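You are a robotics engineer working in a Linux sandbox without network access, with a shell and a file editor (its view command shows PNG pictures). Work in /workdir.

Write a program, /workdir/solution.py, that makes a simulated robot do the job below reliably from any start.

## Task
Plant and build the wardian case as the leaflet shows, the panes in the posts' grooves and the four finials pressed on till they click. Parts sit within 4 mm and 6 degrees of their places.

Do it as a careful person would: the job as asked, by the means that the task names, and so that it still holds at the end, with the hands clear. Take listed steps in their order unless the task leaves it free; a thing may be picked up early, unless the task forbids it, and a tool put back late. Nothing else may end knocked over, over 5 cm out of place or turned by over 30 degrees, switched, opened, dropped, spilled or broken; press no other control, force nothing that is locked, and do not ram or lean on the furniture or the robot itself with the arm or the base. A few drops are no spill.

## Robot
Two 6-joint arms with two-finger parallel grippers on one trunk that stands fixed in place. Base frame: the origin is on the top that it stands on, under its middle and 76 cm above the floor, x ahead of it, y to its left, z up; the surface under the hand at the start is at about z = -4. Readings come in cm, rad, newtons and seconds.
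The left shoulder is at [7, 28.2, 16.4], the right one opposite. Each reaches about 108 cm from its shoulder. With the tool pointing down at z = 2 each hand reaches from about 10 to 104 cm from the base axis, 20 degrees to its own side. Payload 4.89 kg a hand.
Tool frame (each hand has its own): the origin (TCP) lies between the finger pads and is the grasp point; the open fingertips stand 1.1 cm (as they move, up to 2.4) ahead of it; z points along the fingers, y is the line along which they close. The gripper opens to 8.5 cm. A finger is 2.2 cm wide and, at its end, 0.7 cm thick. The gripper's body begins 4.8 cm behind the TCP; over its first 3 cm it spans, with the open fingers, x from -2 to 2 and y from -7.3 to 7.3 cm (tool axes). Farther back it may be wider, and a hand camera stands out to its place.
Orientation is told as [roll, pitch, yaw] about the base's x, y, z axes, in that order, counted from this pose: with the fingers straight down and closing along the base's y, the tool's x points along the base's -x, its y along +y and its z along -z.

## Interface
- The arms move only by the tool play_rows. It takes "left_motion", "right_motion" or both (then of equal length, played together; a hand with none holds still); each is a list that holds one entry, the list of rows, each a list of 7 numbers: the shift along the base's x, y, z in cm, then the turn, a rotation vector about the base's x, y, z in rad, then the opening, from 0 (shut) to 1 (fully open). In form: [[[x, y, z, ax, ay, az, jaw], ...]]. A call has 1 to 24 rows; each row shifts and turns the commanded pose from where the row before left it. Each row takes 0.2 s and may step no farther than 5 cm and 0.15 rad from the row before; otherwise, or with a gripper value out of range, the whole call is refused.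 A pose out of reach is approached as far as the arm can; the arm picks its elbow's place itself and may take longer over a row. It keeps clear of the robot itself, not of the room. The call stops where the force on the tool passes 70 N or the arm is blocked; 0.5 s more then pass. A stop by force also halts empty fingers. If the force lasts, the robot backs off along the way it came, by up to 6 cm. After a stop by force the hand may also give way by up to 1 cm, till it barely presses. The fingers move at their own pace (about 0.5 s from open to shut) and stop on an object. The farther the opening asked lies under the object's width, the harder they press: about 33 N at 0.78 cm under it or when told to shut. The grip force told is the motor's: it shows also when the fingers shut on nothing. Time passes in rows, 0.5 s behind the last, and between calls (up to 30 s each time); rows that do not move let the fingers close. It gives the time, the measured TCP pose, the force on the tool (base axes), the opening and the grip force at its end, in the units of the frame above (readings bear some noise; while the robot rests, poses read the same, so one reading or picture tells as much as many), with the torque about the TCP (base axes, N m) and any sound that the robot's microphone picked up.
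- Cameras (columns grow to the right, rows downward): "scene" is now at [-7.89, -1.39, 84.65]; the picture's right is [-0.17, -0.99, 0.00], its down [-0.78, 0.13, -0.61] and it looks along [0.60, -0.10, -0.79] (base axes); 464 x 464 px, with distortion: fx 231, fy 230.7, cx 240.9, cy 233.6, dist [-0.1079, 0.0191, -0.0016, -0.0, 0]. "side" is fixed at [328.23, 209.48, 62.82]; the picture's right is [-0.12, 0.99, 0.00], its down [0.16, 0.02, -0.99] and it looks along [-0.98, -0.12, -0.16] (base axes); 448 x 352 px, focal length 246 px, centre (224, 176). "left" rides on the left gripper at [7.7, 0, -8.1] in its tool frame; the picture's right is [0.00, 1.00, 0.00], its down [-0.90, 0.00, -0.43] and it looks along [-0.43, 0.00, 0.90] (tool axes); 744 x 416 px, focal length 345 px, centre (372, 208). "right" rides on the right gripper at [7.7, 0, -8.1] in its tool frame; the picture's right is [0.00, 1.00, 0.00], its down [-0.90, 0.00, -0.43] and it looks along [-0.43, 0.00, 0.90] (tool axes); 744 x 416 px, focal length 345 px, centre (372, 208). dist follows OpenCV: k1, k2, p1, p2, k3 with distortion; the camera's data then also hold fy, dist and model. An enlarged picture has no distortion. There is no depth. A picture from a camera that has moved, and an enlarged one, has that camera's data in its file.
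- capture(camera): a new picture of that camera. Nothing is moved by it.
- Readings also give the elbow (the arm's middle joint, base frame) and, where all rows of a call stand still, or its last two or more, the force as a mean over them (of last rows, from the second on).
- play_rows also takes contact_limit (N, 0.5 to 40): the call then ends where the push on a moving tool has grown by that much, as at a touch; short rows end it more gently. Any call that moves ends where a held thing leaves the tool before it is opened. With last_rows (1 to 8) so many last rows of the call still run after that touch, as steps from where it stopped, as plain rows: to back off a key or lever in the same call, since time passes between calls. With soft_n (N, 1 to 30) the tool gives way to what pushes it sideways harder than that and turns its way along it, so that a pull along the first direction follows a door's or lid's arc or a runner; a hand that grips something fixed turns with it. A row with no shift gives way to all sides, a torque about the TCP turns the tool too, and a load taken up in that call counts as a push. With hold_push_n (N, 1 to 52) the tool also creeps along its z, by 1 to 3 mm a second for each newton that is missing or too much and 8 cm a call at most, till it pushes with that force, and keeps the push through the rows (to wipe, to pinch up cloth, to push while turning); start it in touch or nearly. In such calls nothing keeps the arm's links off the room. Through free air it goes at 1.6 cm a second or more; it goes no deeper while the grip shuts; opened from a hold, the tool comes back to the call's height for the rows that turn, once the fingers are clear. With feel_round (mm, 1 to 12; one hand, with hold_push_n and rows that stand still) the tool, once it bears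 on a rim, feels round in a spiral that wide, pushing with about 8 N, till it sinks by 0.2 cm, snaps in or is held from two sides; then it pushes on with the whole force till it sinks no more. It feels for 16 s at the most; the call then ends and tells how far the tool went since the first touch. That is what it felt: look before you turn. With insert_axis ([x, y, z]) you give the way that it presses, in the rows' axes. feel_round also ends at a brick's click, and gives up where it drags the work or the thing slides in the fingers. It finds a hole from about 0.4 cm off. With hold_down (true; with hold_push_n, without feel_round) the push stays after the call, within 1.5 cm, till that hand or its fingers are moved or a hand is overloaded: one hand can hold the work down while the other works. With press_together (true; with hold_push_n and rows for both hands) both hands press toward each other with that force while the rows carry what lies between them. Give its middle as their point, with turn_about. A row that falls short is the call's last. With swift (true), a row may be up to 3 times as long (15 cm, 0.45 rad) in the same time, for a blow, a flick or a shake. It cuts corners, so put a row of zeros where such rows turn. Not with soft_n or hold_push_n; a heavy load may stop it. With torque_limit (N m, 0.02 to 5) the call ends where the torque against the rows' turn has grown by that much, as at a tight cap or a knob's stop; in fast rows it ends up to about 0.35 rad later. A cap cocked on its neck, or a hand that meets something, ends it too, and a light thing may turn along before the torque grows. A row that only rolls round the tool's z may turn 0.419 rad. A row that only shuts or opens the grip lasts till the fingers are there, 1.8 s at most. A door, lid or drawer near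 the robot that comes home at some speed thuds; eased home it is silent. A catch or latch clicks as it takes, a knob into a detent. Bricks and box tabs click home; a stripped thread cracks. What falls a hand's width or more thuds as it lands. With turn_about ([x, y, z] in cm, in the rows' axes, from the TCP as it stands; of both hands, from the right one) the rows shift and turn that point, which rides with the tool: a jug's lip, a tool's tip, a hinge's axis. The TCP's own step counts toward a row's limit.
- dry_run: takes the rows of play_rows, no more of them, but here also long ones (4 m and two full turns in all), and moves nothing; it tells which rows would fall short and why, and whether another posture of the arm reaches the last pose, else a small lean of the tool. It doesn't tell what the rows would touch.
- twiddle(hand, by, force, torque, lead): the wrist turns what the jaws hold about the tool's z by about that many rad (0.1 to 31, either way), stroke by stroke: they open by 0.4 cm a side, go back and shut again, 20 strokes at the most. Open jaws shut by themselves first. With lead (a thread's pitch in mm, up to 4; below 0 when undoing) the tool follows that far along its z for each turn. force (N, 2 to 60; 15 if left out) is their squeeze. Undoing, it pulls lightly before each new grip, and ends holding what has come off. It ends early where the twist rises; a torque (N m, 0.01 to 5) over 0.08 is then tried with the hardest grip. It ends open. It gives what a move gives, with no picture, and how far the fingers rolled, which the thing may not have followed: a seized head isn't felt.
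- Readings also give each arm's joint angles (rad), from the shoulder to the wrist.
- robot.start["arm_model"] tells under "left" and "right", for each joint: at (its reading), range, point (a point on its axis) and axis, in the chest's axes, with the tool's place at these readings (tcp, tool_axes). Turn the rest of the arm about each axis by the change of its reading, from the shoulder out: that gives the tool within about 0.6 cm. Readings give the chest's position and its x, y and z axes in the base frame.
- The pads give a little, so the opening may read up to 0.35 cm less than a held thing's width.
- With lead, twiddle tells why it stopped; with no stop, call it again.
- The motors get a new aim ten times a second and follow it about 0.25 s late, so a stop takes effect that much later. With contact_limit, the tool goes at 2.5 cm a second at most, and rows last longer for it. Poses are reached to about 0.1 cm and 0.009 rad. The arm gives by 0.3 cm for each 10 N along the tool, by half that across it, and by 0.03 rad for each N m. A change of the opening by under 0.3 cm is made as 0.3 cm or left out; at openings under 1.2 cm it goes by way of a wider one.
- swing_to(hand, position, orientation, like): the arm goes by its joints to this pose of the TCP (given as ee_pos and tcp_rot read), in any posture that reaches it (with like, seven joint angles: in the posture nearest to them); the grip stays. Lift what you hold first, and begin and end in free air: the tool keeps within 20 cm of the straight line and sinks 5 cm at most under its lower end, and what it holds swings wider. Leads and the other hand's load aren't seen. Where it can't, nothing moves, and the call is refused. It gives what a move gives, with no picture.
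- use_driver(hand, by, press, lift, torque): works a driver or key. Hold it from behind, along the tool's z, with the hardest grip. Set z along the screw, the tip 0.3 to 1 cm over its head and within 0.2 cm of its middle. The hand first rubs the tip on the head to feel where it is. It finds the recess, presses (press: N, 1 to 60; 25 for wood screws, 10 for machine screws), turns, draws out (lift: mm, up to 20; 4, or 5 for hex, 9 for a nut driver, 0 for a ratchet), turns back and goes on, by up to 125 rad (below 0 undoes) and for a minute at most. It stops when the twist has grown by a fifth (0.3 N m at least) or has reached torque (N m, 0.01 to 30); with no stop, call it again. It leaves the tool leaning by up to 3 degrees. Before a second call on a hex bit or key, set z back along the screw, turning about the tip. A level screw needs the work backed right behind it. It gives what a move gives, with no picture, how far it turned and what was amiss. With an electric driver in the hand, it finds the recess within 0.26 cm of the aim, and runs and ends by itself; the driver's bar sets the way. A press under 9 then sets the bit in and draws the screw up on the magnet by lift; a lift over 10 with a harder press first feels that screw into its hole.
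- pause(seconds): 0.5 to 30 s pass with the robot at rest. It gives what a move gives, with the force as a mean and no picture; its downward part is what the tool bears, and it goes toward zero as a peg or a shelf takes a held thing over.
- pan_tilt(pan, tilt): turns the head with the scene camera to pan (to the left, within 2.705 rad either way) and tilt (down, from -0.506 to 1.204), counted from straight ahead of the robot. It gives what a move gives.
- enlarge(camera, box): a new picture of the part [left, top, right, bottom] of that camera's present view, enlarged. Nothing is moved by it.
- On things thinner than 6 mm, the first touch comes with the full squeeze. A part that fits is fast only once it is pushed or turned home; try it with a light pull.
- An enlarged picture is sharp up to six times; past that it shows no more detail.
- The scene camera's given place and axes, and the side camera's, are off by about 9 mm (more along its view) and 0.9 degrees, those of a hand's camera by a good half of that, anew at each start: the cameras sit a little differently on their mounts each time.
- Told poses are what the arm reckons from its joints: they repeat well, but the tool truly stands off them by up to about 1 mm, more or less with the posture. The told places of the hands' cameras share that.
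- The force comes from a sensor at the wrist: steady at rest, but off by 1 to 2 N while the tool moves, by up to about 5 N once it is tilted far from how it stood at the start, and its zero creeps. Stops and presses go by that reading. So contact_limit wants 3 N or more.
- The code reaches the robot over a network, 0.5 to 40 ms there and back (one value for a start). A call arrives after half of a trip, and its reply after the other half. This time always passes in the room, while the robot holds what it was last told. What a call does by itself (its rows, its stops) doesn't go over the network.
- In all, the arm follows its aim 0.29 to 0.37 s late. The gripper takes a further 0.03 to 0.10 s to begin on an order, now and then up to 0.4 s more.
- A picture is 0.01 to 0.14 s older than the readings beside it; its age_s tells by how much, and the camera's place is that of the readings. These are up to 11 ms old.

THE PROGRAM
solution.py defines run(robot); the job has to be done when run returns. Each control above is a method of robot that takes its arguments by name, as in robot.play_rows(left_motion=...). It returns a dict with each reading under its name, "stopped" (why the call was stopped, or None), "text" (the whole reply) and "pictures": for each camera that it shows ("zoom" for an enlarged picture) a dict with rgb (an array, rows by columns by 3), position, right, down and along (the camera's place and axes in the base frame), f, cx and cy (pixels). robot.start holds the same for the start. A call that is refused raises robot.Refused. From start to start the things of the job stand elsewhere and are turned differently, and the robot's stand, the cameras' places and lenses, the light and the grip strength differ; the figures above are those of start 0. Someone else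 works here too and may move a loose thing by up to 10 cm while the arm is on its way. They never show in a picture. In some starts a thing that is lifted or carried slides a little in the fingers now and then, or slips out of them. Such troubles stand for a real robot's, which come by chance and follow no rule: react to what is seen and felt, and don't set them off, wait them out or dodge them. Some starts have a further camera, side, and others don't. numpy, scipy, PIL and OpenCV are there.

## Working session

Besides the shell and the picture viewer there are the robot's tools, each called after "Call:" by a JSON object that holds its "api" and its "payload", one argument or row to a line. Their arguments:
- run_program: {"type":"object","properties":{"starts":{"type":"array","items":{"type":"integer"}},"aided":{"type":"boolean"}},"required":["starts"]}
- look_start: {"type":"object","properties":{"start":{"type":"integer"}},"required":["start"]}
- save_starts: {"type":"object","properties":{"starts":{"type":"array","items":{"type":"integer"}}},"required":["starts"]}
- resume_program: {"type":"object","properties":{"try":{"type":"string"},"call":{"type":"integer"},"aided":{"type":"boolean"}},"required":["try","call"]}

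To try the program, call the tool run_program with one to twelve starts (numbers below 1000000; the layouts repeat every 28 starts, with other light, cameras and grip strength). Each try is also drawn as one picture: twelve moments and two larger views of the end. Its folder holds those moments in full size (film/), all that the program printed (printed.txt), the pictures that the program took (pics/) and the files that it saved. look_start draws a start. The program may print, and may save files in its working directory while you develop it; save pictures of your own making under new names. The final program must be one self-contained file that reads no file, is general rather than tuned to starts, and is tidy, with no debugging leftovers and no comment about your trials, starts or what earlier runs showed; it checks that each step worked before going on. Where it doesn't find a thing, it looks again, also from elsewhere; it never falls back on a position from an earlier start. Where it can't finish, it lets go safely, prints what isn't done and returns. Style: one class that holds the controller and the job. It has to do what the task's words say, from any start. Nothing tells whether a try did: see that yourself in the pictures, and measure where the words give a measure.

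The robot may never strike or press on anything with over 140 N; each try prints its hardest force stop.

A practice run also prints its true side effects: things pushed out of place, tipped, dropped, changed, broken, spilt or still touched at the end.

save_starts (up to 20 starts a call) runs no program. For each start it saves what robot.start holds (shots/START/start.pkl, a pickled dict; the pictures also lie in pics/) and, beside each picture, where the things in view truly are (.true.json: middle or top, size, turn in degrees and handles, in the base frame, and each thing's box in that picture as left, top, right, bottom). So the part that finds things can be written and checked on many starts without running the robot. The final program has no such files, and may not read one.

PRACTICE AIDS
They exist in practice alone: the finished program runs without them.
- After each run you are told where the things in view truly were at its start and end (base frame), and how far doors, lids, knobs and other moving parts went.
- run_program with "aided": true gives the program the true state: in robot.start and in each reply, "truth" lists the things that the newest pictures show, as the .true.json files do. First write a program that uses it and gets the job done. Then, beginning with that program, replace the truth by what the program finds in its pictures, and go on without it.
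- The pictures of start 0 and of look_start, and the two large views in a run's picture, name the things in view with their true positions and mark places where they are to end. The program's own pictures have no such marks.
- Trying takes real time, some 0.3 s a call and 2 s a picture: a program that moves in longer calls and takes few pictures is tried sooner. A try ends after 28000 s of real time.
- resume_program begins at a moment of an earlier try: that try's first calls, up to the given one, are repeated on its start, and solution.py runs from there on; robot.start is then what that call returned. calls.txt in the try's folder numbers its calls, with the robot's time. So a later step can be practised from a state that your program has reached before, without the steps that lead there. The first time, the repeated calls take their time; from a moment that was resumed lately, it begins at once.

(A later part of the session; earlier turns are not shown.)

```bash
cd /workdir; cat src/a_geom.py
```

```text
"""Plants and builds the wardian case as its leaflet shows.

The left arm does all the work.  The plinth is found first and serves to calibrate the hand camera
and the scene camera.  Each part is then found by its colour and outline, taken with a grasp that
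is planned against everything near it, measured in the fingers, lowered by touch and checked in its
seat.  Lengths are in cm, angles in rad, and poses are 4 x 4 matrices in the base frame unless
they are said to be in the kit frame (origin at the middle of the plinth's top, y toward its plate).
"""
import contextlib
import functools
import itertools
import math
from types import SimpleNamespace as Record

import cv2
import numpy as np
from scipy.linalg import block_diag
from scipy.optimize import least_squares
from scipy.spatial.transform import Rotation

X, Y, Z = np.eye(3)
inv, norm = np.linalg.inv, np.linalg.norm


class Trouble(Exception):
    """A step did not work out."""


# ---------------------------------------------------------------- geometry

def pose(place=(0, 0, 0), turn=(0, 0, 0)):
    T = np.eye(4)
    T[:3, :3] = cv2.Rodrigues(np.array(turn, float))[0]
    T[:3, 3] = place
    return T


def pose_along(place, z, x):
    """The pose with this z axis whose x axis lies as near to x as it can."""
    y = np.cross(z, x)
    y /= norm(y)
    T = pose(place)
    T[:3, :3] = np.c_[np.cross(y, z), y, z]
    return T


def raised(T, height):
    return pose(height * Z) @ T


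def moved(T, points):
    """Points under one pose, or under each of a stack of poses."""
    shift = T[..., None, :3, 3] if T.ndim == 3 else T[:3, 3]
    return np.asarray(points) @ np.swapaxes(T[..., :3, :3], -1, -2) + shift


def nudged(T, frame, steps):
    """T after each of the steps (shift and turn), which are told in the given frame."""
    D = np.tile(np.eye(4), (len(steps), 1, 1))
    D[:, :3, :3] = Rotation.from_rotvec(steps[:, 3:]).as_matrix()
    D[:, :3, 3] = steps[:, :3]
    return frame @ D @ (inv(frame) @ T)


def step_between(A, B):
    """The shift and the turn, in base axes, that lead from A to B."""
    return np.r_[B[:3, 3] - A[:3, 3], Rotation.from_matrix(B[:3, :3] @ A[:3, :3].T).as_rotvec()]


def heading(angle):
    return np.array([math.cos(angle), math.sin(angle), 0.0])


def around(count, span=2 * math.pi):
    return np.arange(count) * span / count


def ramp(value, low, high):
    return np.clip((value - low) / (high - low), 0, 1)


def box(x, y, z):
    """A box as its lowest and highest corner; a single number stands for that much either way."""
    return np.sort([(-v, v) if np.isscalar(v) else v for v in (x, y, z)], axis=1).T.astype(float)


def corners(bounds):
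    return np.array(list(itertools.product(*bounds.T)))


def skin(bounds, spacing):
    """Points all over a box's faces."""
    lines = [np.linspace(a, b, math.ceil((b - a) / spacing) + 1) for a, b in bounds.T]
    points = np.array(list(itertools.product(*lines)))
    return points[((points == bounds[0]) | (points == bounds[1])).any(1)]


def turned(*profile):
    """The corners of a convex turned piece, from (height, radius) pairs."""
    return np.array([r * heading(a) + h * Z for h, r in profile for a in around(24)])


def bar(a, b, half):
    return moved(pose_along(a, np.subtract(b, a) / math.dist(a, b), Z),
                 corners(box(half, half, (0, math.dist(a, b)))))


def solids(placed):
    """(pose, box) pairs packed for the distance and line-of-sight tests."""
    axes, half = np.array([T[:3, :3] for T, _ in placed]), np.array([(b[1] - b[0]) / 2 for _, b in placed])
    middle, span = np.array([moved(T, b.mean(0)) for T, b in placed]), (np.abs(axes) * half[:, None]).sum(2)
    return Record(axes=axes, middle=middle, half=half, low=middle - span, high=middle + span)


def gaps(points, boxes, rows=slice(None)):
    """The signed distance of each point (columns) from each box (rows)."""
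    into = boxes.axes[rows].swapaxes(1, 2)
    beyond = np.abs(into @ points.T - into @ boxes.middle[rows, :, None]) - boxes.half[rows, :, None]
    return np.sqrt((np.maximum(beyond, 0) ** 2).sum(1)) + np.minimum(beyond.max(1), 0)


def hidden(points, eye, boxes, balls):
    """Which points a box or a ball (x, y, z, radius) hides from the eye."""
    way = eye - points
    start = (points - boxes.middle[:, None]) @ boxes.axes
    slope = way @ boxes.axes + 1e-9
    half = np.maximum(boxes.half[:, None] - 0.1, 0.02) * np.sign(slope)
    enter, leave = ((-half - start) / slope).max(2), ((half - start) / slope).min(2)
    behind_box = (enter < leave) & (leave > 0) & (leave < 1)
    offset = balls[:, None, :3] - points
    along = np.clip((offset * way).sum(2) / (way * way).sum(1), 0, 1)
    behind_ball = norm(offset - along[..., None] * way, axis=2) < balls[:, 3:]
    return behind_box.any(0) | behind_ball.any(0)


# ---------------------------------------------------------------- the hand

def fingertip(width):
    """How far the fingertips stand ahead of the TCP at this opening."""
    return 2.4 - 5.715 + math.sqrt(5.715 ** 2 - (width / 2 - 0.6) ** 2)


@functools.lru_cache(maxsize=64)
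def hand_shape(width):
    """The hand in its tool frame: boxes, and balls on them that include a safety margin."""
    tip, pad = fingertip(width), width / 2
    fingers, body = [], [box(2, 4.1, (-10.4, -4.8)), box(2.9, 2.9, (-14, -10.3)),
                         box((-5.4, -3), 2, (-12, -8.2)), box((3, 7), 1, (-12.6, -10.4)),
                         box((6.8, 9.9), 3, (-11.4, -8.2))]
    for side in (1, -1):
        fingers += [box(1.1, (side * pad, side * (pad + 0.7)), (tip - 3.8, tip)),
                    box(1.1, (side * (pad + 0.7), side * (pad + 1.4)), (tip - 3.8, tip - 0.5))]
        body += [box(1.4, (side * (pad + 0.6), side * (3.7 + 0.3 * width)), (-3.2, -1.3)),
                 box(1.6, (side * (pad + 0.6), side * (4.9 + 0.25 * width)), (-4.8, -3.2)),
                 box(1.9, (side * 4.1, side * (6.2 + 0.16 * width)), (-9.2, -4.8))]
    balls = [(*p, 0) for b in fingers for p in skin(b, 0.75)]
    balls += [(*p, 0.5) for b in body for p in skin(b, 1.6)]
    return Record(boxes=fingers + body, balls=np.array(balls))


# ---------------------------------------------------------------- the kit

def kind(pieces, boxes, width, spins, radius=None, entry=0.0, clear=False, marks=()):
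    """A kind of part, with its origin at the middle of its foot and z up when it stands.

    pieces: convex coloured pieces that make its outline; boxes: the room that it takes;
    width: between the fingers; spins: how many turns about z leave it the same (24: round);
    radius: the height of its axis when it lies; entry: how far over its seat it first meets it;
    clear: it hides nothing; marks: flat convex patches that face up.
    """
    return Record(pieces=pieces, boxes=boxes, width=width, spins=spins, radius=radius, entry=entry, clear=clear,
                  marks=marks, middle=np.vstack([p for p, _ in pieces or marks]).mean(0) * Z,
                  corners=np.vstack([corners(b) for b in boxes]))


def pot(colour, height):
    return kind([(turned((0, 1.1), (0.25, 1.26), (2.25, 1.42)), colour), (turned((2.25, 1.54), (3.25, 1.54)), colour)],
                [box(1.54, 1.54, (0, 3.3)), box(1.2, 1.2, (3.3, height))], 3.08, 24, 1.54, 1.0,
                marks=[(turned((3.22, 1.3)), 'dark')])


def pane(half):
    edging = [box(half, 0.15, (0, 0.3)), box(half, 0.15, (8.1, 8.4)),
              box((-half, 0.3 - half), 0.15, (0, 8.4)), box((half - 0.3, half), 0.15, (0, 8.4))]
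    return kind([(corners(b), 'copper') for b in edging], [box(half, 0.15, (0, 8.4))], 0.29, 2,
                entry=8.5, clear=True)


def top_frame():
    rails = [b for s in (1, -1) for b in (box(7.6, (s * 3.7, s * 5.6), (0, 0.8)),
                                          box((s * 5.7, s * 7.6), 5.6, (0, 0.8)))]
    return kind([(corners(b), 'teal') for b in rails], rails, 1.89, 2, entry=1.8)


def roof():
    teal = [bar((-2.2, 0, 4.22), (2.2, 0, 4.22), 0.1)]
    for s in (1, -1):
        teal += [corners(b) for b in (box(5, (s * 3.6, s * 4.2), (0.7, 1)), box((s * 5.6, s * 6.2), 3, (0.7, 1)),
                                      box(5.6, (s * 3.15, s * 3.58), (0, 1)), box((s * 5.15, s * 5.6), 3.58, (0, 1)))]
        teal += [bar((s * 5.45, t * 3.45, 1.1), (s * 2.2, 0, 4.22), 0.1) for t in (1, -1)]
    knob = turned((4.7, 0.5), (5.05, 0.9), (6.13, 0.9), (6.4, 0.64))
    return kind([(p, 'teal') for p in teal] + [(knob, 'brass')],
                [box(6.2, 4.2, (0, 2.2)), box(4.3, 2.3, (2.2, 4.4)), box(0.9, 0.9, (4.4, 6.4))],
                1.8, 2, entry=0.7, clear=True)


def plinth():
    rims = ([corners(box(8.2, 6.2, 0))] + [corners(box(0.64, 0.64, 0)) + (x, y, 0) for x, y in CORNERS]
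            + [turned((0, 1.42)) + (x, y, 0) for x, y in WELLS])
    return kind([], [box(8.2, 6.2, (-2.4, 0))], 0, 2, marks=[(rim, 'plain') for rim in rims])


# In the kit frame: the heights of the board and the table, the case's corners and the pots' wells.
BOARD, TABLE = -2.4, -3.6
CORNERS = [(6.6, -4.6), (6.6, 4.6), (-6.6, -4.6), (-6.6, 4.6)]
WELLS = [(3.6, 0), (0, 0), (-3.6, 0)]

KINDS = {
    'red pot': pot('red', 6.0), 'green pot': pot('green', 6.8), 'yellow pot': pot('yellow', 6.1),
    'post': kind([(corners(box(0.95, 0.95, (1.4, 9.9))), 'teal'), (corners(box(0.6, 0.6, (0, 1.4))), 'teal'),
                  (turned((9.9, 0.38), (11.5, 0.38), (11.7, 0.3)), 'brass')],
                 [box(0.95, 0.95, (1.4, 9.9)), box(0.4, 0.4, (0, 11.7))], 1.89, 4, 0.95, 1.4),
    'long pane': pane(6.0), 'short pane': pane(4.0), 'frame': top_frame(), 'roof': roof(),
    'finial': kind([(turned((0, 0.75), (1.3, 0.75), (1.6, 0.42)), 'brass'),
                    (turned((1.6, 0.42), (2.0, 0.56), (2.35, 0.42), (2.7, 0.1)), 'brass')],
                   [box(0.75, 0.75, (0, 1.5)), box(0.5, 0.5, (1.5, 2.7))], 1.48, 24, 0.75, 0.9),
    'pin': kind([(turned((0.1, 0.38), (0.82, 0.38), (1.0, 0.3)), 'brass')], [box(0.4, 0.4, (0, 1))], 0, 24),
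    'plinth': plinth(),
}
POTS = ('red pot', 'green pot', 'yellow pot')

# What gives a loose part away: a colour, that colour's height on it, and how far the part may be from it.
SIGNS = [('frame', 'teal', 0.4, 2.2), ('roof', 'brass', 5.7, 0.8), ('roof', 'teal', 2.0, 2.2),
         ('red pot', 'red', 1.9, 2.2), ('green pot', 'green', 1.9, 2.2), ('yellow pot', 'yellow', 1.9, 2.2),
         ('post', 'teal', 5.0, 2.2), ('finial', 'brass', 1.4, 1.0)]

# The racks that the kit comes in, and all else that is fixed to its board, in the kit frame.
STORES = {'post': [(15.9 + 6.2 * i, 5.8, BOARD) for i in range(4)],
          'long pane': [(31.8, y, BOARD) for y in (-10.5, -2.5)],
          'short pane': [(17.8, y, BOARD) for y in (-10.5, -2.5)],
          'frame': [(0, -15.8, -1.2)]}
TOPS = [box(80, 80, (-10, TABLE)), box(39, (-22, 10), (TABLE, BOARD)), box(8.2, 6.2, (BOARD, 0))]
FIXTURES = (TOPS + [box((s * 6.2, s * 9), (t * 4.2, t * 7), (BOARD, -1.2)) for s in (1, -1) for t in (1, -1)]
            + [box((x - 1.2, x + 1.2), (y - 1.2, y + 1.2), (z, -1)) for x, y, z in STORES['post']]
            + [box((x - half, x + half), (y - 0.65, y + 0.65), (z, -0.4))
               for name, half in (('long pane', 6.6), ('short pane', 4.6)) for x, y, z in STORES[name]]
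            + [box((x - 0.5, x + 0.5), (-22, -9.6), (BOARD, -1.2)) for x in (3.3, -3.3)])

# The leaflet's steps in their order, with each part's seats in the kit frame.  Seen from the
# plate, the red plant stands on the left, the green one in the middle, the yellow one on the right.
STEPS = ([(name, [pose((x, y, -1))]) for name, (x, y) in zip(POTS, WELLS)]
         + [('post', [pose((x, y, -1.4)) for x, y in CORNERS]),
            ('long pane', [pose((0, y, 0)) for y in (-4.6, 4.6)]),
            ('short pane', [pose((x, 0, 0), Z * math.pi / 2) for x in (6.6, -6.6)]),
            ('frame', [pose((0, 0, 8.5))]),
            ('finial', [pose((x, y, 9.4)) for x, y in CORNERS]),
            ('roof', [pose((0, 0, 8.6))])])

# Where to try, one place after the other, when a part catches at the mouth of its seat.
SPIRAL = [radius * heading(a + turn) for radius, turn, count in ((0, 0, 1), (0.14, 0, 6), (0.26, 0.26, 12))
          for a in around(count)]

# The robot's own stand, and the room beyond the right edge of the work.
SURROUNDINGS = [box((-60, 15.2), 90, (-20, 0)), box((20, 130), (-90, -38), (-10, 70))]
```

```bash
cd /workdir; cat src/b_vis.py
```

```text
# ---------------------------------------------------------------- pictures

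def log_chroma(rgb):
    """log(R/G), log(G/B) and log brightness; the first two hardly change in shadow."""
    light = np.log(cv2.GaussianBlur(rgb.astype(np.float32), (0, 0), 1.0) + 10)
    return np.dstack([light[..., 0] - light[..., 1], light[..., 1] - light[..., 2], light.mean(2)])


# How much a pixel looks like each material, from its chroma less that of the board and from how
# much darker it is than its surroundings.  Teal paint mirrors the wood at a flat angle and pales
# in glare, so darkness and a cool tint count for it too.
COLOURS = {
    'teal': lambda a, b, dark: (0.5 * ramp(0.5 * b - a, 0.08, 0.25) * ramp(b, 0.35, 0.15)
                                + 0.5 * ramp(dark - a - 0.5 * np.minimum(b, 0), 0.2, 0.55)),
    'brass': lambda a, b, dark: ramp(b, 0.12, 0.45) * ramp(a, -0.35, -0.2),
    'copper': lambda a, b, dark: ramp(a + b, 0.15, 0.55) * ramp(a, 0.03, 0.2),
    'red': lambda a, b, dark: ramp(a - 0.5 * b, 0.1, 0.65),
    'green': lambda a, b, dark: ramp(b - a, 0.2, 0.7) * ramp(-a, 0.1, 0.3) * ramp(b, -0.1, 0.15),
    'yellow': lambda a, b, dark: ramp(b - np.maximum(a, 0), 0.1, 0.5) * ramp(a, -0.35, -0.2),
    'dark': lambda a, b, dark: ramp(dark, 0.3, 1.1) * ramp(np.hypot(a + 0.15, b + 0.25), 0.7, 0.3),
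    'plain': lambda a, b, dark: 0 * a,
}

# How far, in cm, a part may appear out of place in each camera in spite of the calibration.
DRIFT = {'left': 0.02, 'scene': 0.06}


def develop(view, board_colour):
    """Prepares a picture for matching."""
    view.maps = {}
    view.light = np.log(cv2.GaussianBlur(view.rgb.astype(np.float32), (0, 0), 0.8) + 20)
    view.chroma = log_chroma(view.rgb) - board_colour
    shade = view.chroma[..., 2]
    around_it = cv2.dilate(cv2.blur(shade, (9, 9)), np.ones((61, 61), np.uint8))
    view.dark = cv2.blur(around_it, (31, 31)) - shade


def likeness(view, colour, blur=0.0):
    """The picture as a map of one material, blurred by some pixels."""
    key = colour, round(blur)
    if key not in view.maps:
        plain = np.float32(COLOURS[colour](view.chroma[..., 0], view.chroma[..., 1], view.dark))
        view.maps[key] = cv2.GaussianBlur(plain, (0, 0), key[1]) if key[1] else plain
    return view.maps[key]


def project(view, points):
    local = (points - view.pose[:3, 3]) @ view.pose[:3, :3]
    return view.f * local[..., :2] / np.maximum(local[..., 2:], 0.5) + view.centre


def on_level(view, pixel, z):
    ray = view.pose[:3, :3] @ np.r_[(pixel - view.centre) / view.f, 1]
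    return view.pose[:3, 3] + ray * (z - view.pose[2, 3]) / ray[2]


def sample(image, pixels):
    """The image's values at a 2-d array of places."""
    return cv2.remap(image, np.float32(pixels), None, cv2.INTER_LINEAR, borderMode=cv2.BORDER_REPLICATE)


def outline(view, shape, T, blockers, spacing):
    """The part's outline where it shows: points in its own frame, inward normals and colours."""
    sight = view.pose[:3, 3] - moved(T, shape.middle)
    scale = view.f / norm(sight)
    marks = shape.marks if sight @ T[:3, 2] > 0.3 * norm(sight) else ()
    hulls, found = [], []
    for number, (points, colour) in enumerate((*shape.pieces, *marks)):
        flat = project(view, moved(T, points))
        order = cv2.convexHull(np.float32(flat), returnPoints=False)[:, 0]
        points, flat = points[order], flat[order]
        edge = np.roll(flat, -1, 0) - flat
        length = norm(edge, axis=1) + 1e-9
        inward = edge[:, ::-1] * (-1, 1) / length[:, None]
        hulls.append((inward, (inward * flat).sum(1)))
        ends = np.cumsum(length)
        at = np.arange(0.5, ends[-1] / (spacing * scale)) * spacing * scale
        i = np.minimum(np.searchsorted(ends, at), len(ends) - 1)
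        share = ((ends[i] - at) / length[i])[:, None]
        found.append((share * points[i] + (1 - share) * np.roll(points, -1, 0)[i], inward[i],
                      [colour] * len(i), [number] * len(i)))
    points, normals, colours, numbers = (np.concatenate(column) for column in zip(*found))
    placed = moved(T, points)
    pixels = project(view, placed)
    keep = (pixels > 4).all(1) & (pixels < np.subtract(view.rgb.shape[1::-1], 5)).all(1)
    keep &= ~hidden(placed, view.pose[:3, 3], blockers, view.balls)
    outside = pixels - normals * (1 + 0.08 * scale)
    for inward, offsets in hulls[:len(shape.pieces)]:
        keep &= (outside @ inward.T < offsets).any(1) | (numbers >= len(shape.pieces))
    return Record(view=view, scale=scale, points=points[keep], normals=normals[keep], colours=colours[keep])


def contrast(line, pixels, depth):
    """The evidence for the outline at these pixels: its material inside only, or at least an edge."""
    depth = max(depth * line.scale, 1.5)
    inside, outside = pixels + depth * line.normals, pixels - depth * line.normals
    edge = np.abs(sample(line.view.light, inside) - sample(line.view.light, outside)).max(2)
    result = np.minimum(edge, 0.25) * np.where(line.colours == 'plain', 3.0, 0.8)
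    for colour in set(line.colours):
        mine = line.colours == colour
        field = likeness(line.view, colour, 0.5 * depth)
        rise = sample(field, inside[:, mine]) - sample(field, outside[:, mine])
        result[:, mine] += np.maximum(rise, 0.2 * rise)
    return result


def find_edges(line, T, radius):
    """For each outline point the nearest good edge in the picture: its place and its worth."""
    reach = max(radius * line.scale, 2.5)
    steps = np.linspace(-1.2, 1.2, 31) * reach
    pixels = project(line.view, moved(T, line.points)) + steps[:, None, None] * line.normals
    sideways = line.normals[:, ::-1] * (-1, 1) * max(1.0, 0.03 * line.scale)
    gradient = norm(sum(np.exp(sample(line.view.light, pixels + k * sideways + line.normals))
                        - np.exp(sample(line.view.light, pixels + k * sideways - line.normals))
                        for k in (-1, 0, 1)), axis=2)
    worth = contrast(line, pixels, 0.07)[1:-1]
    before, here, after = gradient[:-2], gradient[1:-1], gradient[2:]
    score = (np.sqrt(here) * np.clip(worth, 0, 0.6) * ((here >= before) & (here > after))
             * np.exp(-(steps[1:-1, None] / reach) ** 2))
    best = score.argmax(0), np.arange(len(line.points))
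    curve = np.minimum(before[best] - 2 * here[best] + after[best], -1e-6)
    fine = np.clip(0.5 * (before[best] - after[best]) / curve, -0.5, 0.5) * (steps[1] - steps[0])
    line.edges = pixels[1:-1][best] + fine[:, None] * line.normals
    line.worth = ramp(worth[best], 0.08, 0.38) * (score[best] > 0)
    return line


def misses(lines, poses):
    """How far, in cm, each outline point lies from its edge under each pose."""
    return np.hstack([((project(k.view, moved(poses, k.points)) - k.edges) * k.normals).sum(2) / k.scale
                      for k in lines])


def fit(views, blockers, shape, guesses, reach, slack, frame=None):
    """The pose near one of the guesses in which the shape's outline matches the pictures best.

    reach (how far to search) and slack (how far it is likely to be off) are shifts and turns in
    the frame, by default level axes through the part's middle.  support is the matched share.
    """
    def lines_at(T, spacing):
        lines = [outline(v, shape, T, b, spacing) for v, b in zip(views, blockers)]
        return [k for k in lines if len(k.points)]

    def search(guess, axes):
        lines, chance = lines_at(guess, 0.15 + 0.05 * size), np.random.default_rng(0)
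        count = int(np.clip(np.prod(1 + reach * np.repeat((1, size), 3) / 0.14), 60, 2500))
        steps = chance.uniform(-1, 1, (count, 6)) * reach
        for depth, spread in ((0.3, 0.15), (0.2, 0.06), (0.12, 0)):
            poses = nudged(guess, axes, steps)
            score = sum(contrast(k, project(k.view, moved(poses, k.points)), depth).sum(1) for k in lines)
            score = score / (sum(len(k.points) for k in lines) + 5) - 0.01 * ((steps / slack) ** 2).sum(1)
            steps = steps[np.argsort(-score)[:10]].repeat(20, 0)
            steps += chance.normal(size=steps.shape) * reach * spread
        return score.max(), guess, axes, steps[0]

    def refine(guess, axes, step, radii):
        """Draws the outline onto the edges; each picture may also be shifted a little as a whole."""
        for radius in radii:
            T = nudged(guess, axes, step[None])[0]
            lines = [find_edges(k, T, radius) for k in lines_at(T, 0.12)]
            if not lines:
                return Record(support=0.0, pose=guess, lines=[])
            worth, shifts = np.hstack([k.worth for k in lines]), block_diag(*(k.normals.T for k in lines))
            spread = np.r_[slack, np.repeat([DRIFT[k.view.camera] for k in lines], 2)]
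            state = np.r_[step, np.zeros(len(shifts))]
            for _ in range(4):
                miss = misses(lines, nudged(guess, axes, state[:6] + 1e-4 * np.eye(7, 6, -1)))
                slope, miss = np.vstack([(miss[1:] - miss[0]) / 1e-4, shifts]), miss[0] + state[6:] @ shifts
                weighted = slope * worth / (1 + (3 * miss / radius) ** 2) / 0.12 ** 2
                state -= np.linalg.solve(weighted @ slope.T + np.diag(spread ** -2.0),
                                         weighted @ miss + state / spread ** 2)
            step = state[:6]
        support = (worth * ramp(np.abs(miss), 0.12, 0.05)).sum() / (len(worth) + 10)
        return Record(support=support - 0.004 * ((state / spread) ** 2).sum(), lines=lines,
                      pose=nudged(guess, axes, step[None])[0])

    reach, slack = np.array(reach), np.array(slack)
    size = norm(shape.corners - shape.middle, axis=1).max()
    starts = [(T, pose(moved(T, shape.middle)) if frame is None else frame) for T in guesses]
    rough = sorted((search(*start) for start in starts if reach.any()), key=lambda r: -r[0])[:4]
    fits = [refine(*starts[0], np.zeros(6), (0.15, 0.12))] + [refine(*r[1:], (0.3, 0.2, 0.12, 0.12)) for r in rough]
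    return max(fits, key=lambda found: found.support)


def blobs(view, colour, explained, smallest):
    """The middles of the patches of a colour, of at least so many pixels, outside the explained hulls."""
    mask = np.uint8(likeness(view, colour) > 0.7)
    for hull in explained:
        cv2.fillConvexPoly(mask, cv2.convexHull(np.int32(np.clip(project(view, hull), -4000, 4000))), 0)
    count, labels = cv2.connectedComponents(cv2.dilate(mask, np.ones((5, 5), np.uint8)))
    patches = [np.argwhere((labels == i) & (mask > 0))[:, ::-1] for i in range(1, count)]
    return [(p.min(0) + p.max(0)) / 2 for p in sorted(patches, key=len, reverse=True)[:6] if len(p) >= smallest]
```

```bash
cd /workdir; wc src/*.py; cat src/c_ctl.py | head -260
```

```text
  264  1851 12370 src/a_geom.py
  194  1388 10658 src/b_vis.py
  654  4547 37280 src/c_ctl.py
  294  1634 14893 src/d_job.py
   64   331  4897 src/hooks.py
   14    40   873 src/x_drop.py
   12    53   685 src/x_models.py
    3     7   111 src/x_survey.py
 1499  9851 81767 total


def spot_plinth(view):
    """Likely poses of the plinth: oblongs of its size, darker and redder than the wood on all sides."""
    cell, origin = 0.4, np.array([10.0, -45.0])
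    grid = np.dstack([*np.meshgrid(np.arange(250), np.arange(225)), np.zeros((225, 250))]) * cell
    a, b, shade = np.moveaxis(sample(view.chroma, project(view, grid + (*origin, -1))), 2, 0)
    u, v = np.meshgrid(*[np.arange(-36, 37) * cell] * 2)
    peaks = []

    def mean(field, mask):
        return cv2.filter2D(field, -1, np.float32(mask / mask.sum()))

    for yaw in around(18, math.pi) - math.pi / 2:
        x, y = u * math.cos(yaw) + v * math.sin(yaw), v * math.cos(yaw) - u * math.sin(yaw)
        inner = (np.abs(x) < 7.8) & (np.abs(y) < 5.8)
        sides = [(np.abs(s * x - 10.4) < 1.2) & (np.abs(y) < 6) for s in (1, -1)]
        sides += [(np.abs(s * y - 8.2) < 1.2) & (np.abs(x) < 8) for s in (1, -1)]
        red, dark = mean(a - b, inner), mean(-shade, inner)
        score = sum(np.minimum(np.minimum(red - mean(a - b, side), 0.5 * (dark + mean(shade, side))), 0.2)
                    for side in sides) - np.sqrt(np.abs(mean((a - b) ** 2, inner) - red ** 2))
        for _ in range(3):
            row, column = np.unravel_index(score.argmax(), score.shape)
            peaks.append((score.max(), pose((*(origin + (column * cell, row * cell)), -0.4), Z * yaw)))
            cv2.circle(score, (int(column), int(row)), 20, -9, -1)
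    poses = []
    for _, T in sorted(peaks, key=lambda peak: -peak[0]):
        if all(norm(T[:3, 3] - other[:3, 3]) > 8 for other in poses):
            poses.append(T)
    return poses[:3]


# ---------------------------------------------------------------- grasps

def upright(T):
    return T[2, 2] > 0.9


def levelled(T):
    return pose(T[:3, 3], Z * math.atan2(T[1, 0], T[0, 0]))


def new_part(name, T):
    return Record(name=name, shape=KINDS[name], pose=T, seated=False, moved_aside=False)


def off_seat(T, seat):
    """How far a pose is beside and over a seat, and how much it leans."""
    shift = T[:3, 3] - seat[:3, 3]
    return norm(shift[:2]), shift[2], norm(T[:3, 2] - seat[:3, 2])


def in_seat(part, seat):
    beside, over, lean = off_seat(part.pose, seat)
    highest = (moved(part.pose, part.shape.corners) - moved(seat, part.shape.corners))[:, 2].max()
    return beside < 0.35 and lean < 0.09 and over > -1.0 and highest < 0.35


def lowest(shape, T):
    return min(moved(T, points)[:, 2].min() for points, _ in shape.pieces)


def lying(shape, place, angle):
    """The part on its side with its middle over the place and its top toward the angle."""
    return pose_along(place + shape.radius * Z - heading(angle) * shape.middle[2], heading(angle), Z)


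def grasps(part, anyhow):
    """Ways to take the part: the tool's pose, the width held, and a cost.

    anyhow: also those that serve only to lay it elsewhere.
    """
    shape, T, ways = part.shape, part.pose, []

    def add(pad, depth, toward, leans, width=shape.width, cost=0.0):
        """Pads at a point and fingertips deeper by depth; the hand leans toward a direction."""
        toward = heading(math.atan2(toward[1], toward[0]))
        for lean, side in itertools.product(np.radians(leans), (1, -1)):
            z = -Z * math.cos(lean) - toward * math.sin(lean)
            deep = depth(lean) if callable(depth) else depth
            tool = pose_along(pad + z * (deep - fingertip(width)), z, side * toward)
            ways.append(Record(tool=tool, width=width, cost=cost + 0.5 * abs(lean) + 0.1 * side * toward[0]))

    def over_ground(lean):
        return min(0.8, (shape.radius - 0.13 - 1.1 * abs(math.sin(lean))) / math.cos(lean))

    x, y, axis = T[:3, 0], T[:3, 1], T[:3, 2]
    wide = (0, 10, -10, 20, -20, 28, -28, 35, -35, 42, -42)
    if not upright(T):
        if part.name == 'finial':
            for along, lean in ((1.0, 20), (0.85, 25), (0.7, 30)):
                add(moved(T, along * Z), over_ground, axis, (lean,), cost=-0.2)
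            body = moved(T, np.vstack([points for points, _ in shape.pieces]) - 0.9 * Z) - T[:3, 3]
            for angle, aside in itertools.product(around(8, math.pi) if anyhow else (), (0, 0.6, -0.6)):
                toward = pose(turn=Z * angle)[:3, :3] @ axis
                across = body @ np.cross(Z, toward)
                pad = moved(T, 0.9 * Z) + np.cross(Z, toward) * (across.max() + across.min()) / 2 + aside * toward
                askew = (0, 0.25, 0.6, 1.0, 0.6)[round(math.asin(math.sin(angle)) * 8 / math.pi)]
                for leans, cost in (((0,), askew), ((14, -14), 1.4 * askew), ((28, -28), 0.8 + 2 * askew)):
                    add(pad, over_ground, toward, leans, np.ptp(across), cost + 0.5 * abs(aside))
        elif part.name == 'post':
            add(moved(T, 6.6 * Z), over_ground, axis, (35, 25, 15, 0, -20))
        else:
            add(moved(T, 2.75 * Z), over_ground, axis, (45, 35, 55), cost=-0.4)
            add(moved(T, 2.75 * Z), over_ground, axis, (20, 0, -20))
            add(moved(T, 2.75 * Z), 0.35, axis, (0, 10, -10), cost=0.4)
    elif part.name == 'post':
        for toward in (x, y):
            add(moved(T, 6.8 * Z), 0.9, toward, wide)
    elif 'pane' in part.name:
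        for along in (0, 1.1, -1.1, 2.2, -2.2):
            for height, depth, leans, cost in ((5.7, 1.2, wide[:-2], 0), (6.6, 1.2, wide, 0.2), (7.3, 0.8, wide, 0.8)):
                add(moved(T, (along, 0, height)), depth, x, leans, cost=cost + 0.08 * abs(along))
    elif part.name == 'frame':
        for rail, (depth, cost) in itertools.product((4.65, -4.65), ((0.3, 0), (-0.1, 0.8))):
            add(moved(T, rail * Y), depth, x, (0,), cost=cost - 0.02 * moved(T, rail * Y)[1])
    else:
        height = {'roof': 4.95, 'finial': 0.4}.get(part.name, 1.6)
        for angle in around(12, math.pi):
            add(moved(T, height * Z), 0.0, moved(T, heading(angle)) - T[:3, 3], (0,))
            if part.name in POTS:
                add(moved(T, 2.7 * Z), 0.8, heading(angle), (20, -20), cost=0.3)
    return ways


# ---------------------------------------------------------------- the robot and its job

class CaseBuilder:
    HOVER = 7.5      # how far over a grasp the hand stops to look
    SLIDE = 3.0      # how far a part may have slid down in the fingers before it is measured
    TIGHT = 0.1      # the least room that a plan must leave round the hand, as long as there is a choice
    ROOMY = 0.7      # room beyond which more is no better
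    SEEN = 0.45      # the share of an outline that has to match
    BETTER = 0.06    # how much more of it has to match before a part counts as having shifted

    def __init__(self, robot):
        self.robot, self.reply = robot, robot.start
        chest = pose(robot.start['chest position'])
        chest[:3, :3] = np.transpose(robot.start['chest axes'])
        self.arms = {side: self.read_arm(robot.start['arm_model'][side], chest) for side in ('left', 'right')}
        self.lenses = {name: self.read_picture(robot.start['pictures'][name]) for name in ('left', 'scene')}
        self.lenses['left'].pose = inv(self.tool()) @ self.lenses['left'].pose
        self.mount_error = {name: np.eye(4) for name in self.lenses}
        self.board_colour = {name: np.zeros(3, np.float32) for name in self.lenses}
        self.opening = 8.5
        self.tight = self.TIGHT
        self.sounds = ''
        self.kit = pose((60, 0, -0.4))
        self.parts = []
        self.held = self.grasp = None      # the part in the fingers, and its pose in the tool frame
        self.taken_at = self.home = None   # the tool's pose and the part's pose at the latest grasp
        self.unlucky = []                  # the tool's poses at grasps after which there was trouble

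    # ------------------------------------------------------------ the arm's model

    @staticmethod
    def read_arm(model, chest):
        used = [i for i, axis in enumerate(model['axis']) if any(axis)]
        axes = np.array(model['axis'])[used] @ chest[:3, :3].T
        tool = pose(model['tcp'])
        tool[:3, :3] = Rotation.from_matrix(np.transpose(model['tool_axes'])).as_matrix()
        points, axes = moved(chest, np.array(model['point'])[used]), axes / norm(axes, axis=1)[:, None]
        links = np.diff(np.vstack([points, (chest @ tool)[:3, 3]]), axis=0)
        low, high = np.transpose(model['range'])[:, used] + ((0.15,), (-0.15,))
        low[2], low[4], high[4] = 0.22, 0.4, math.pi - 0.4
        return Record(used=used, at=np.array(model['at'])[used], low=low, high=high, points=points, axes=axes,
                      tool=chest @ tool, sideways=links[:4].sum(0) @ axes[1],
                      lengths=(*norm(np.cross(links[1:3], axes[1]), axis=1), links[3:5].sum(0) @ axes[4],
                               -links[4:].sum(0) @ axes[5]))

    def tool(self, side='left'):
        T = pose(self.reply[side + '_ee_pos'])
        T[:3, :3] = Rotation.from_euler('xyz', self.reply[side + '_tcp_rot']).as_matrix() * (-1, 1, -1)
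        return T

    def joints(self):
        return np.array(self.reply['left_joint angles'])[self.arms['left'].used]

    def forward(self, joints, side='left'):
        """The tool's pose at these joint angles, a point on each joint's axis, and the axes."""
        arm, T, points, axes = self.arms[side], np.eye(4), [], []
        for point, axis, angle in zip(arm.points, arm.axes, joints - arm.at):
            points.append(moved(T, point))
            axes.append(T[:3, :3] @ axis)
            joint = pose(turn=axis * angle)
            joint[:3, 3] = point - joint[:3, :3] @ point
            T = T @ joint
        return T @ arm.tool, np.array(points), np.array(axes)

    def inverse(self, goal):
        """The left arm's joints for a pose, elbow up and well within their ranges; else None."""
        arm, x, z = self.arms['left'], goal[:3, 0], goal[:3, 2]
        upper, fore, wrist, hand = arm.lengths
        centre = goal[:3, 3] - hand * z - arm.points[0]
        pan = math.atan2(centre[1], centre[0]) - math.asin(arm.sideways / max(math.hypot(*centre[:2]), 20))
        ahead, across = heading(pan), heading(pan + math.pi / 2)
        axis = np.cross(z, across)
        axis /= norm(axis) + 1e-9
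        out, up = (centre - wrist * axis) @ ahead, (centre - wrist * axis)[2]
        elbow = math.acos(np.clip((out ** 2 + up ** 2 - upper ** 2 - fore ** 2) / (2 * upper * fore), -1, 1))
        shoulder = math.atan2(out, up) - math.atan2(fore * math.sin(elbow), upper + fore * math.cos(elbow))
        joints = np.array([-pan, shoulder, elbow, shoulder + elbow + math.atan2(axis[2], axis @ ahead),
                           math.acos(-z @ across), math.atan2(np.cross(axis, x) @ z, -axis @ x)])
        return joints if ((joints > arm.low) & (joints < arm.high)).all() else None

    def arm_balls(self, T, joints):
        """Balls that cover the wrist and the forearm."""
        points = self.forward(joints)[1]
        wrist = moved(T, np.outer(np.arange(14, 27, 3), -Z))
        links = np.vstack([np.linspace(wrist[-1], points[4], 3), np.linspace(points[4], points[3], 3),
                           np.linspace(points[3], points[2], 6)])
        return np.vstack([np.c_[wrist, [4.1] * len(wrist)], np.c_[links, [6.0] * len(links)]])

    # ------------------------------------------------------------ what is in the way

    def obstacles(self, parts=None, but=None, opaque=False):
        """The fixed things and these parts (else all that are known) as (pose, box) pairs."""
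        parts = [p for p in (self.parts if parts is None else parts)
                 if p is not but and p is not self.held and not (opaque and p.shape.clear)]
        return ([(self.kit, b) for b in FIXTURES] + [(p.pose, b) for p in parts for b in p.shape.boxes]
                + [(np.eye(4), b) for b in SURROUNDINGS] + [(self.tool('right'), box((-6, 10.5), 8, (-32, 3)))])

    def room(self, T, joints, opening, boxes, floor=-99.0, load=None):
        """The least gap between the arm, with its load, and the boxes; the floor may be nearly touched."""
        balls = hand_shape(round(opening, 1)).balls
        if load is not None:
            balls = np.vstack([balls, np.c_[load, np.zeros(len(load))]])
        arm, points = self.arm_balls(T, joints), moved(T, balls[:, :3])
        least = (gaps(arm[:, :3], boxes) - arm[:, 3]).min(1)
        near = (boxes.low < points.max(0) + 3).all(1) & (boxes.high > points.min(0) - 3).all(1)
        least[near] = np.minimum(least[near], (gaps(points, boxes, near) - balls[:, 3]).min(1))
        ground = (boxes.high[:, 2] < floor + 0.25) & (least > -0.05)
        return min(2.5, np.where(ground, np.maximum(least, self.ROOMY), least).min())

    def ease(self, tool, opening, boxes, floor, rise):
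        """The room on a way straight down to the tool pose; less near a joint's end, negative out of reach."""
        arm, joints, over = self.arms['left'], self.inverse(tool), self.inverse(raised(tool, rise))
        if joints is None or over is None:
            return -9.0
        least = min(self.ROOMY, self.TIGHT + 3 * np.min([(q - arm.low, arm.high - q) for q in (joints, over)]))
        for height in (0, 2, 5):
            if least >= self.tight:
                least = min(least, self.room(raised(tool, height), joints, opening, boxes, floor))
        return least

    @contextlib.contextmanager
    def allowing(self, tight):
        """Lets plans use up some of the hand's safety margin."""
        before, self.tight = self.tight, tight
        try:
            yield
        finally:
            self.tight = before

    def out_of_sight(self, part, tool, boxes):
        """Whether anything, even glass, is between the hand camera and the part."""
        eye = moved(tool, self.lenses['left'].pose[:3, 3])
        return hidden(moved(part.pose, part.shape.middle)[None], eye, boxes, np.empty((0, 4)))[0]

    def plan_put(self, part, grasp, width, goals, boxes, spin=True):
```

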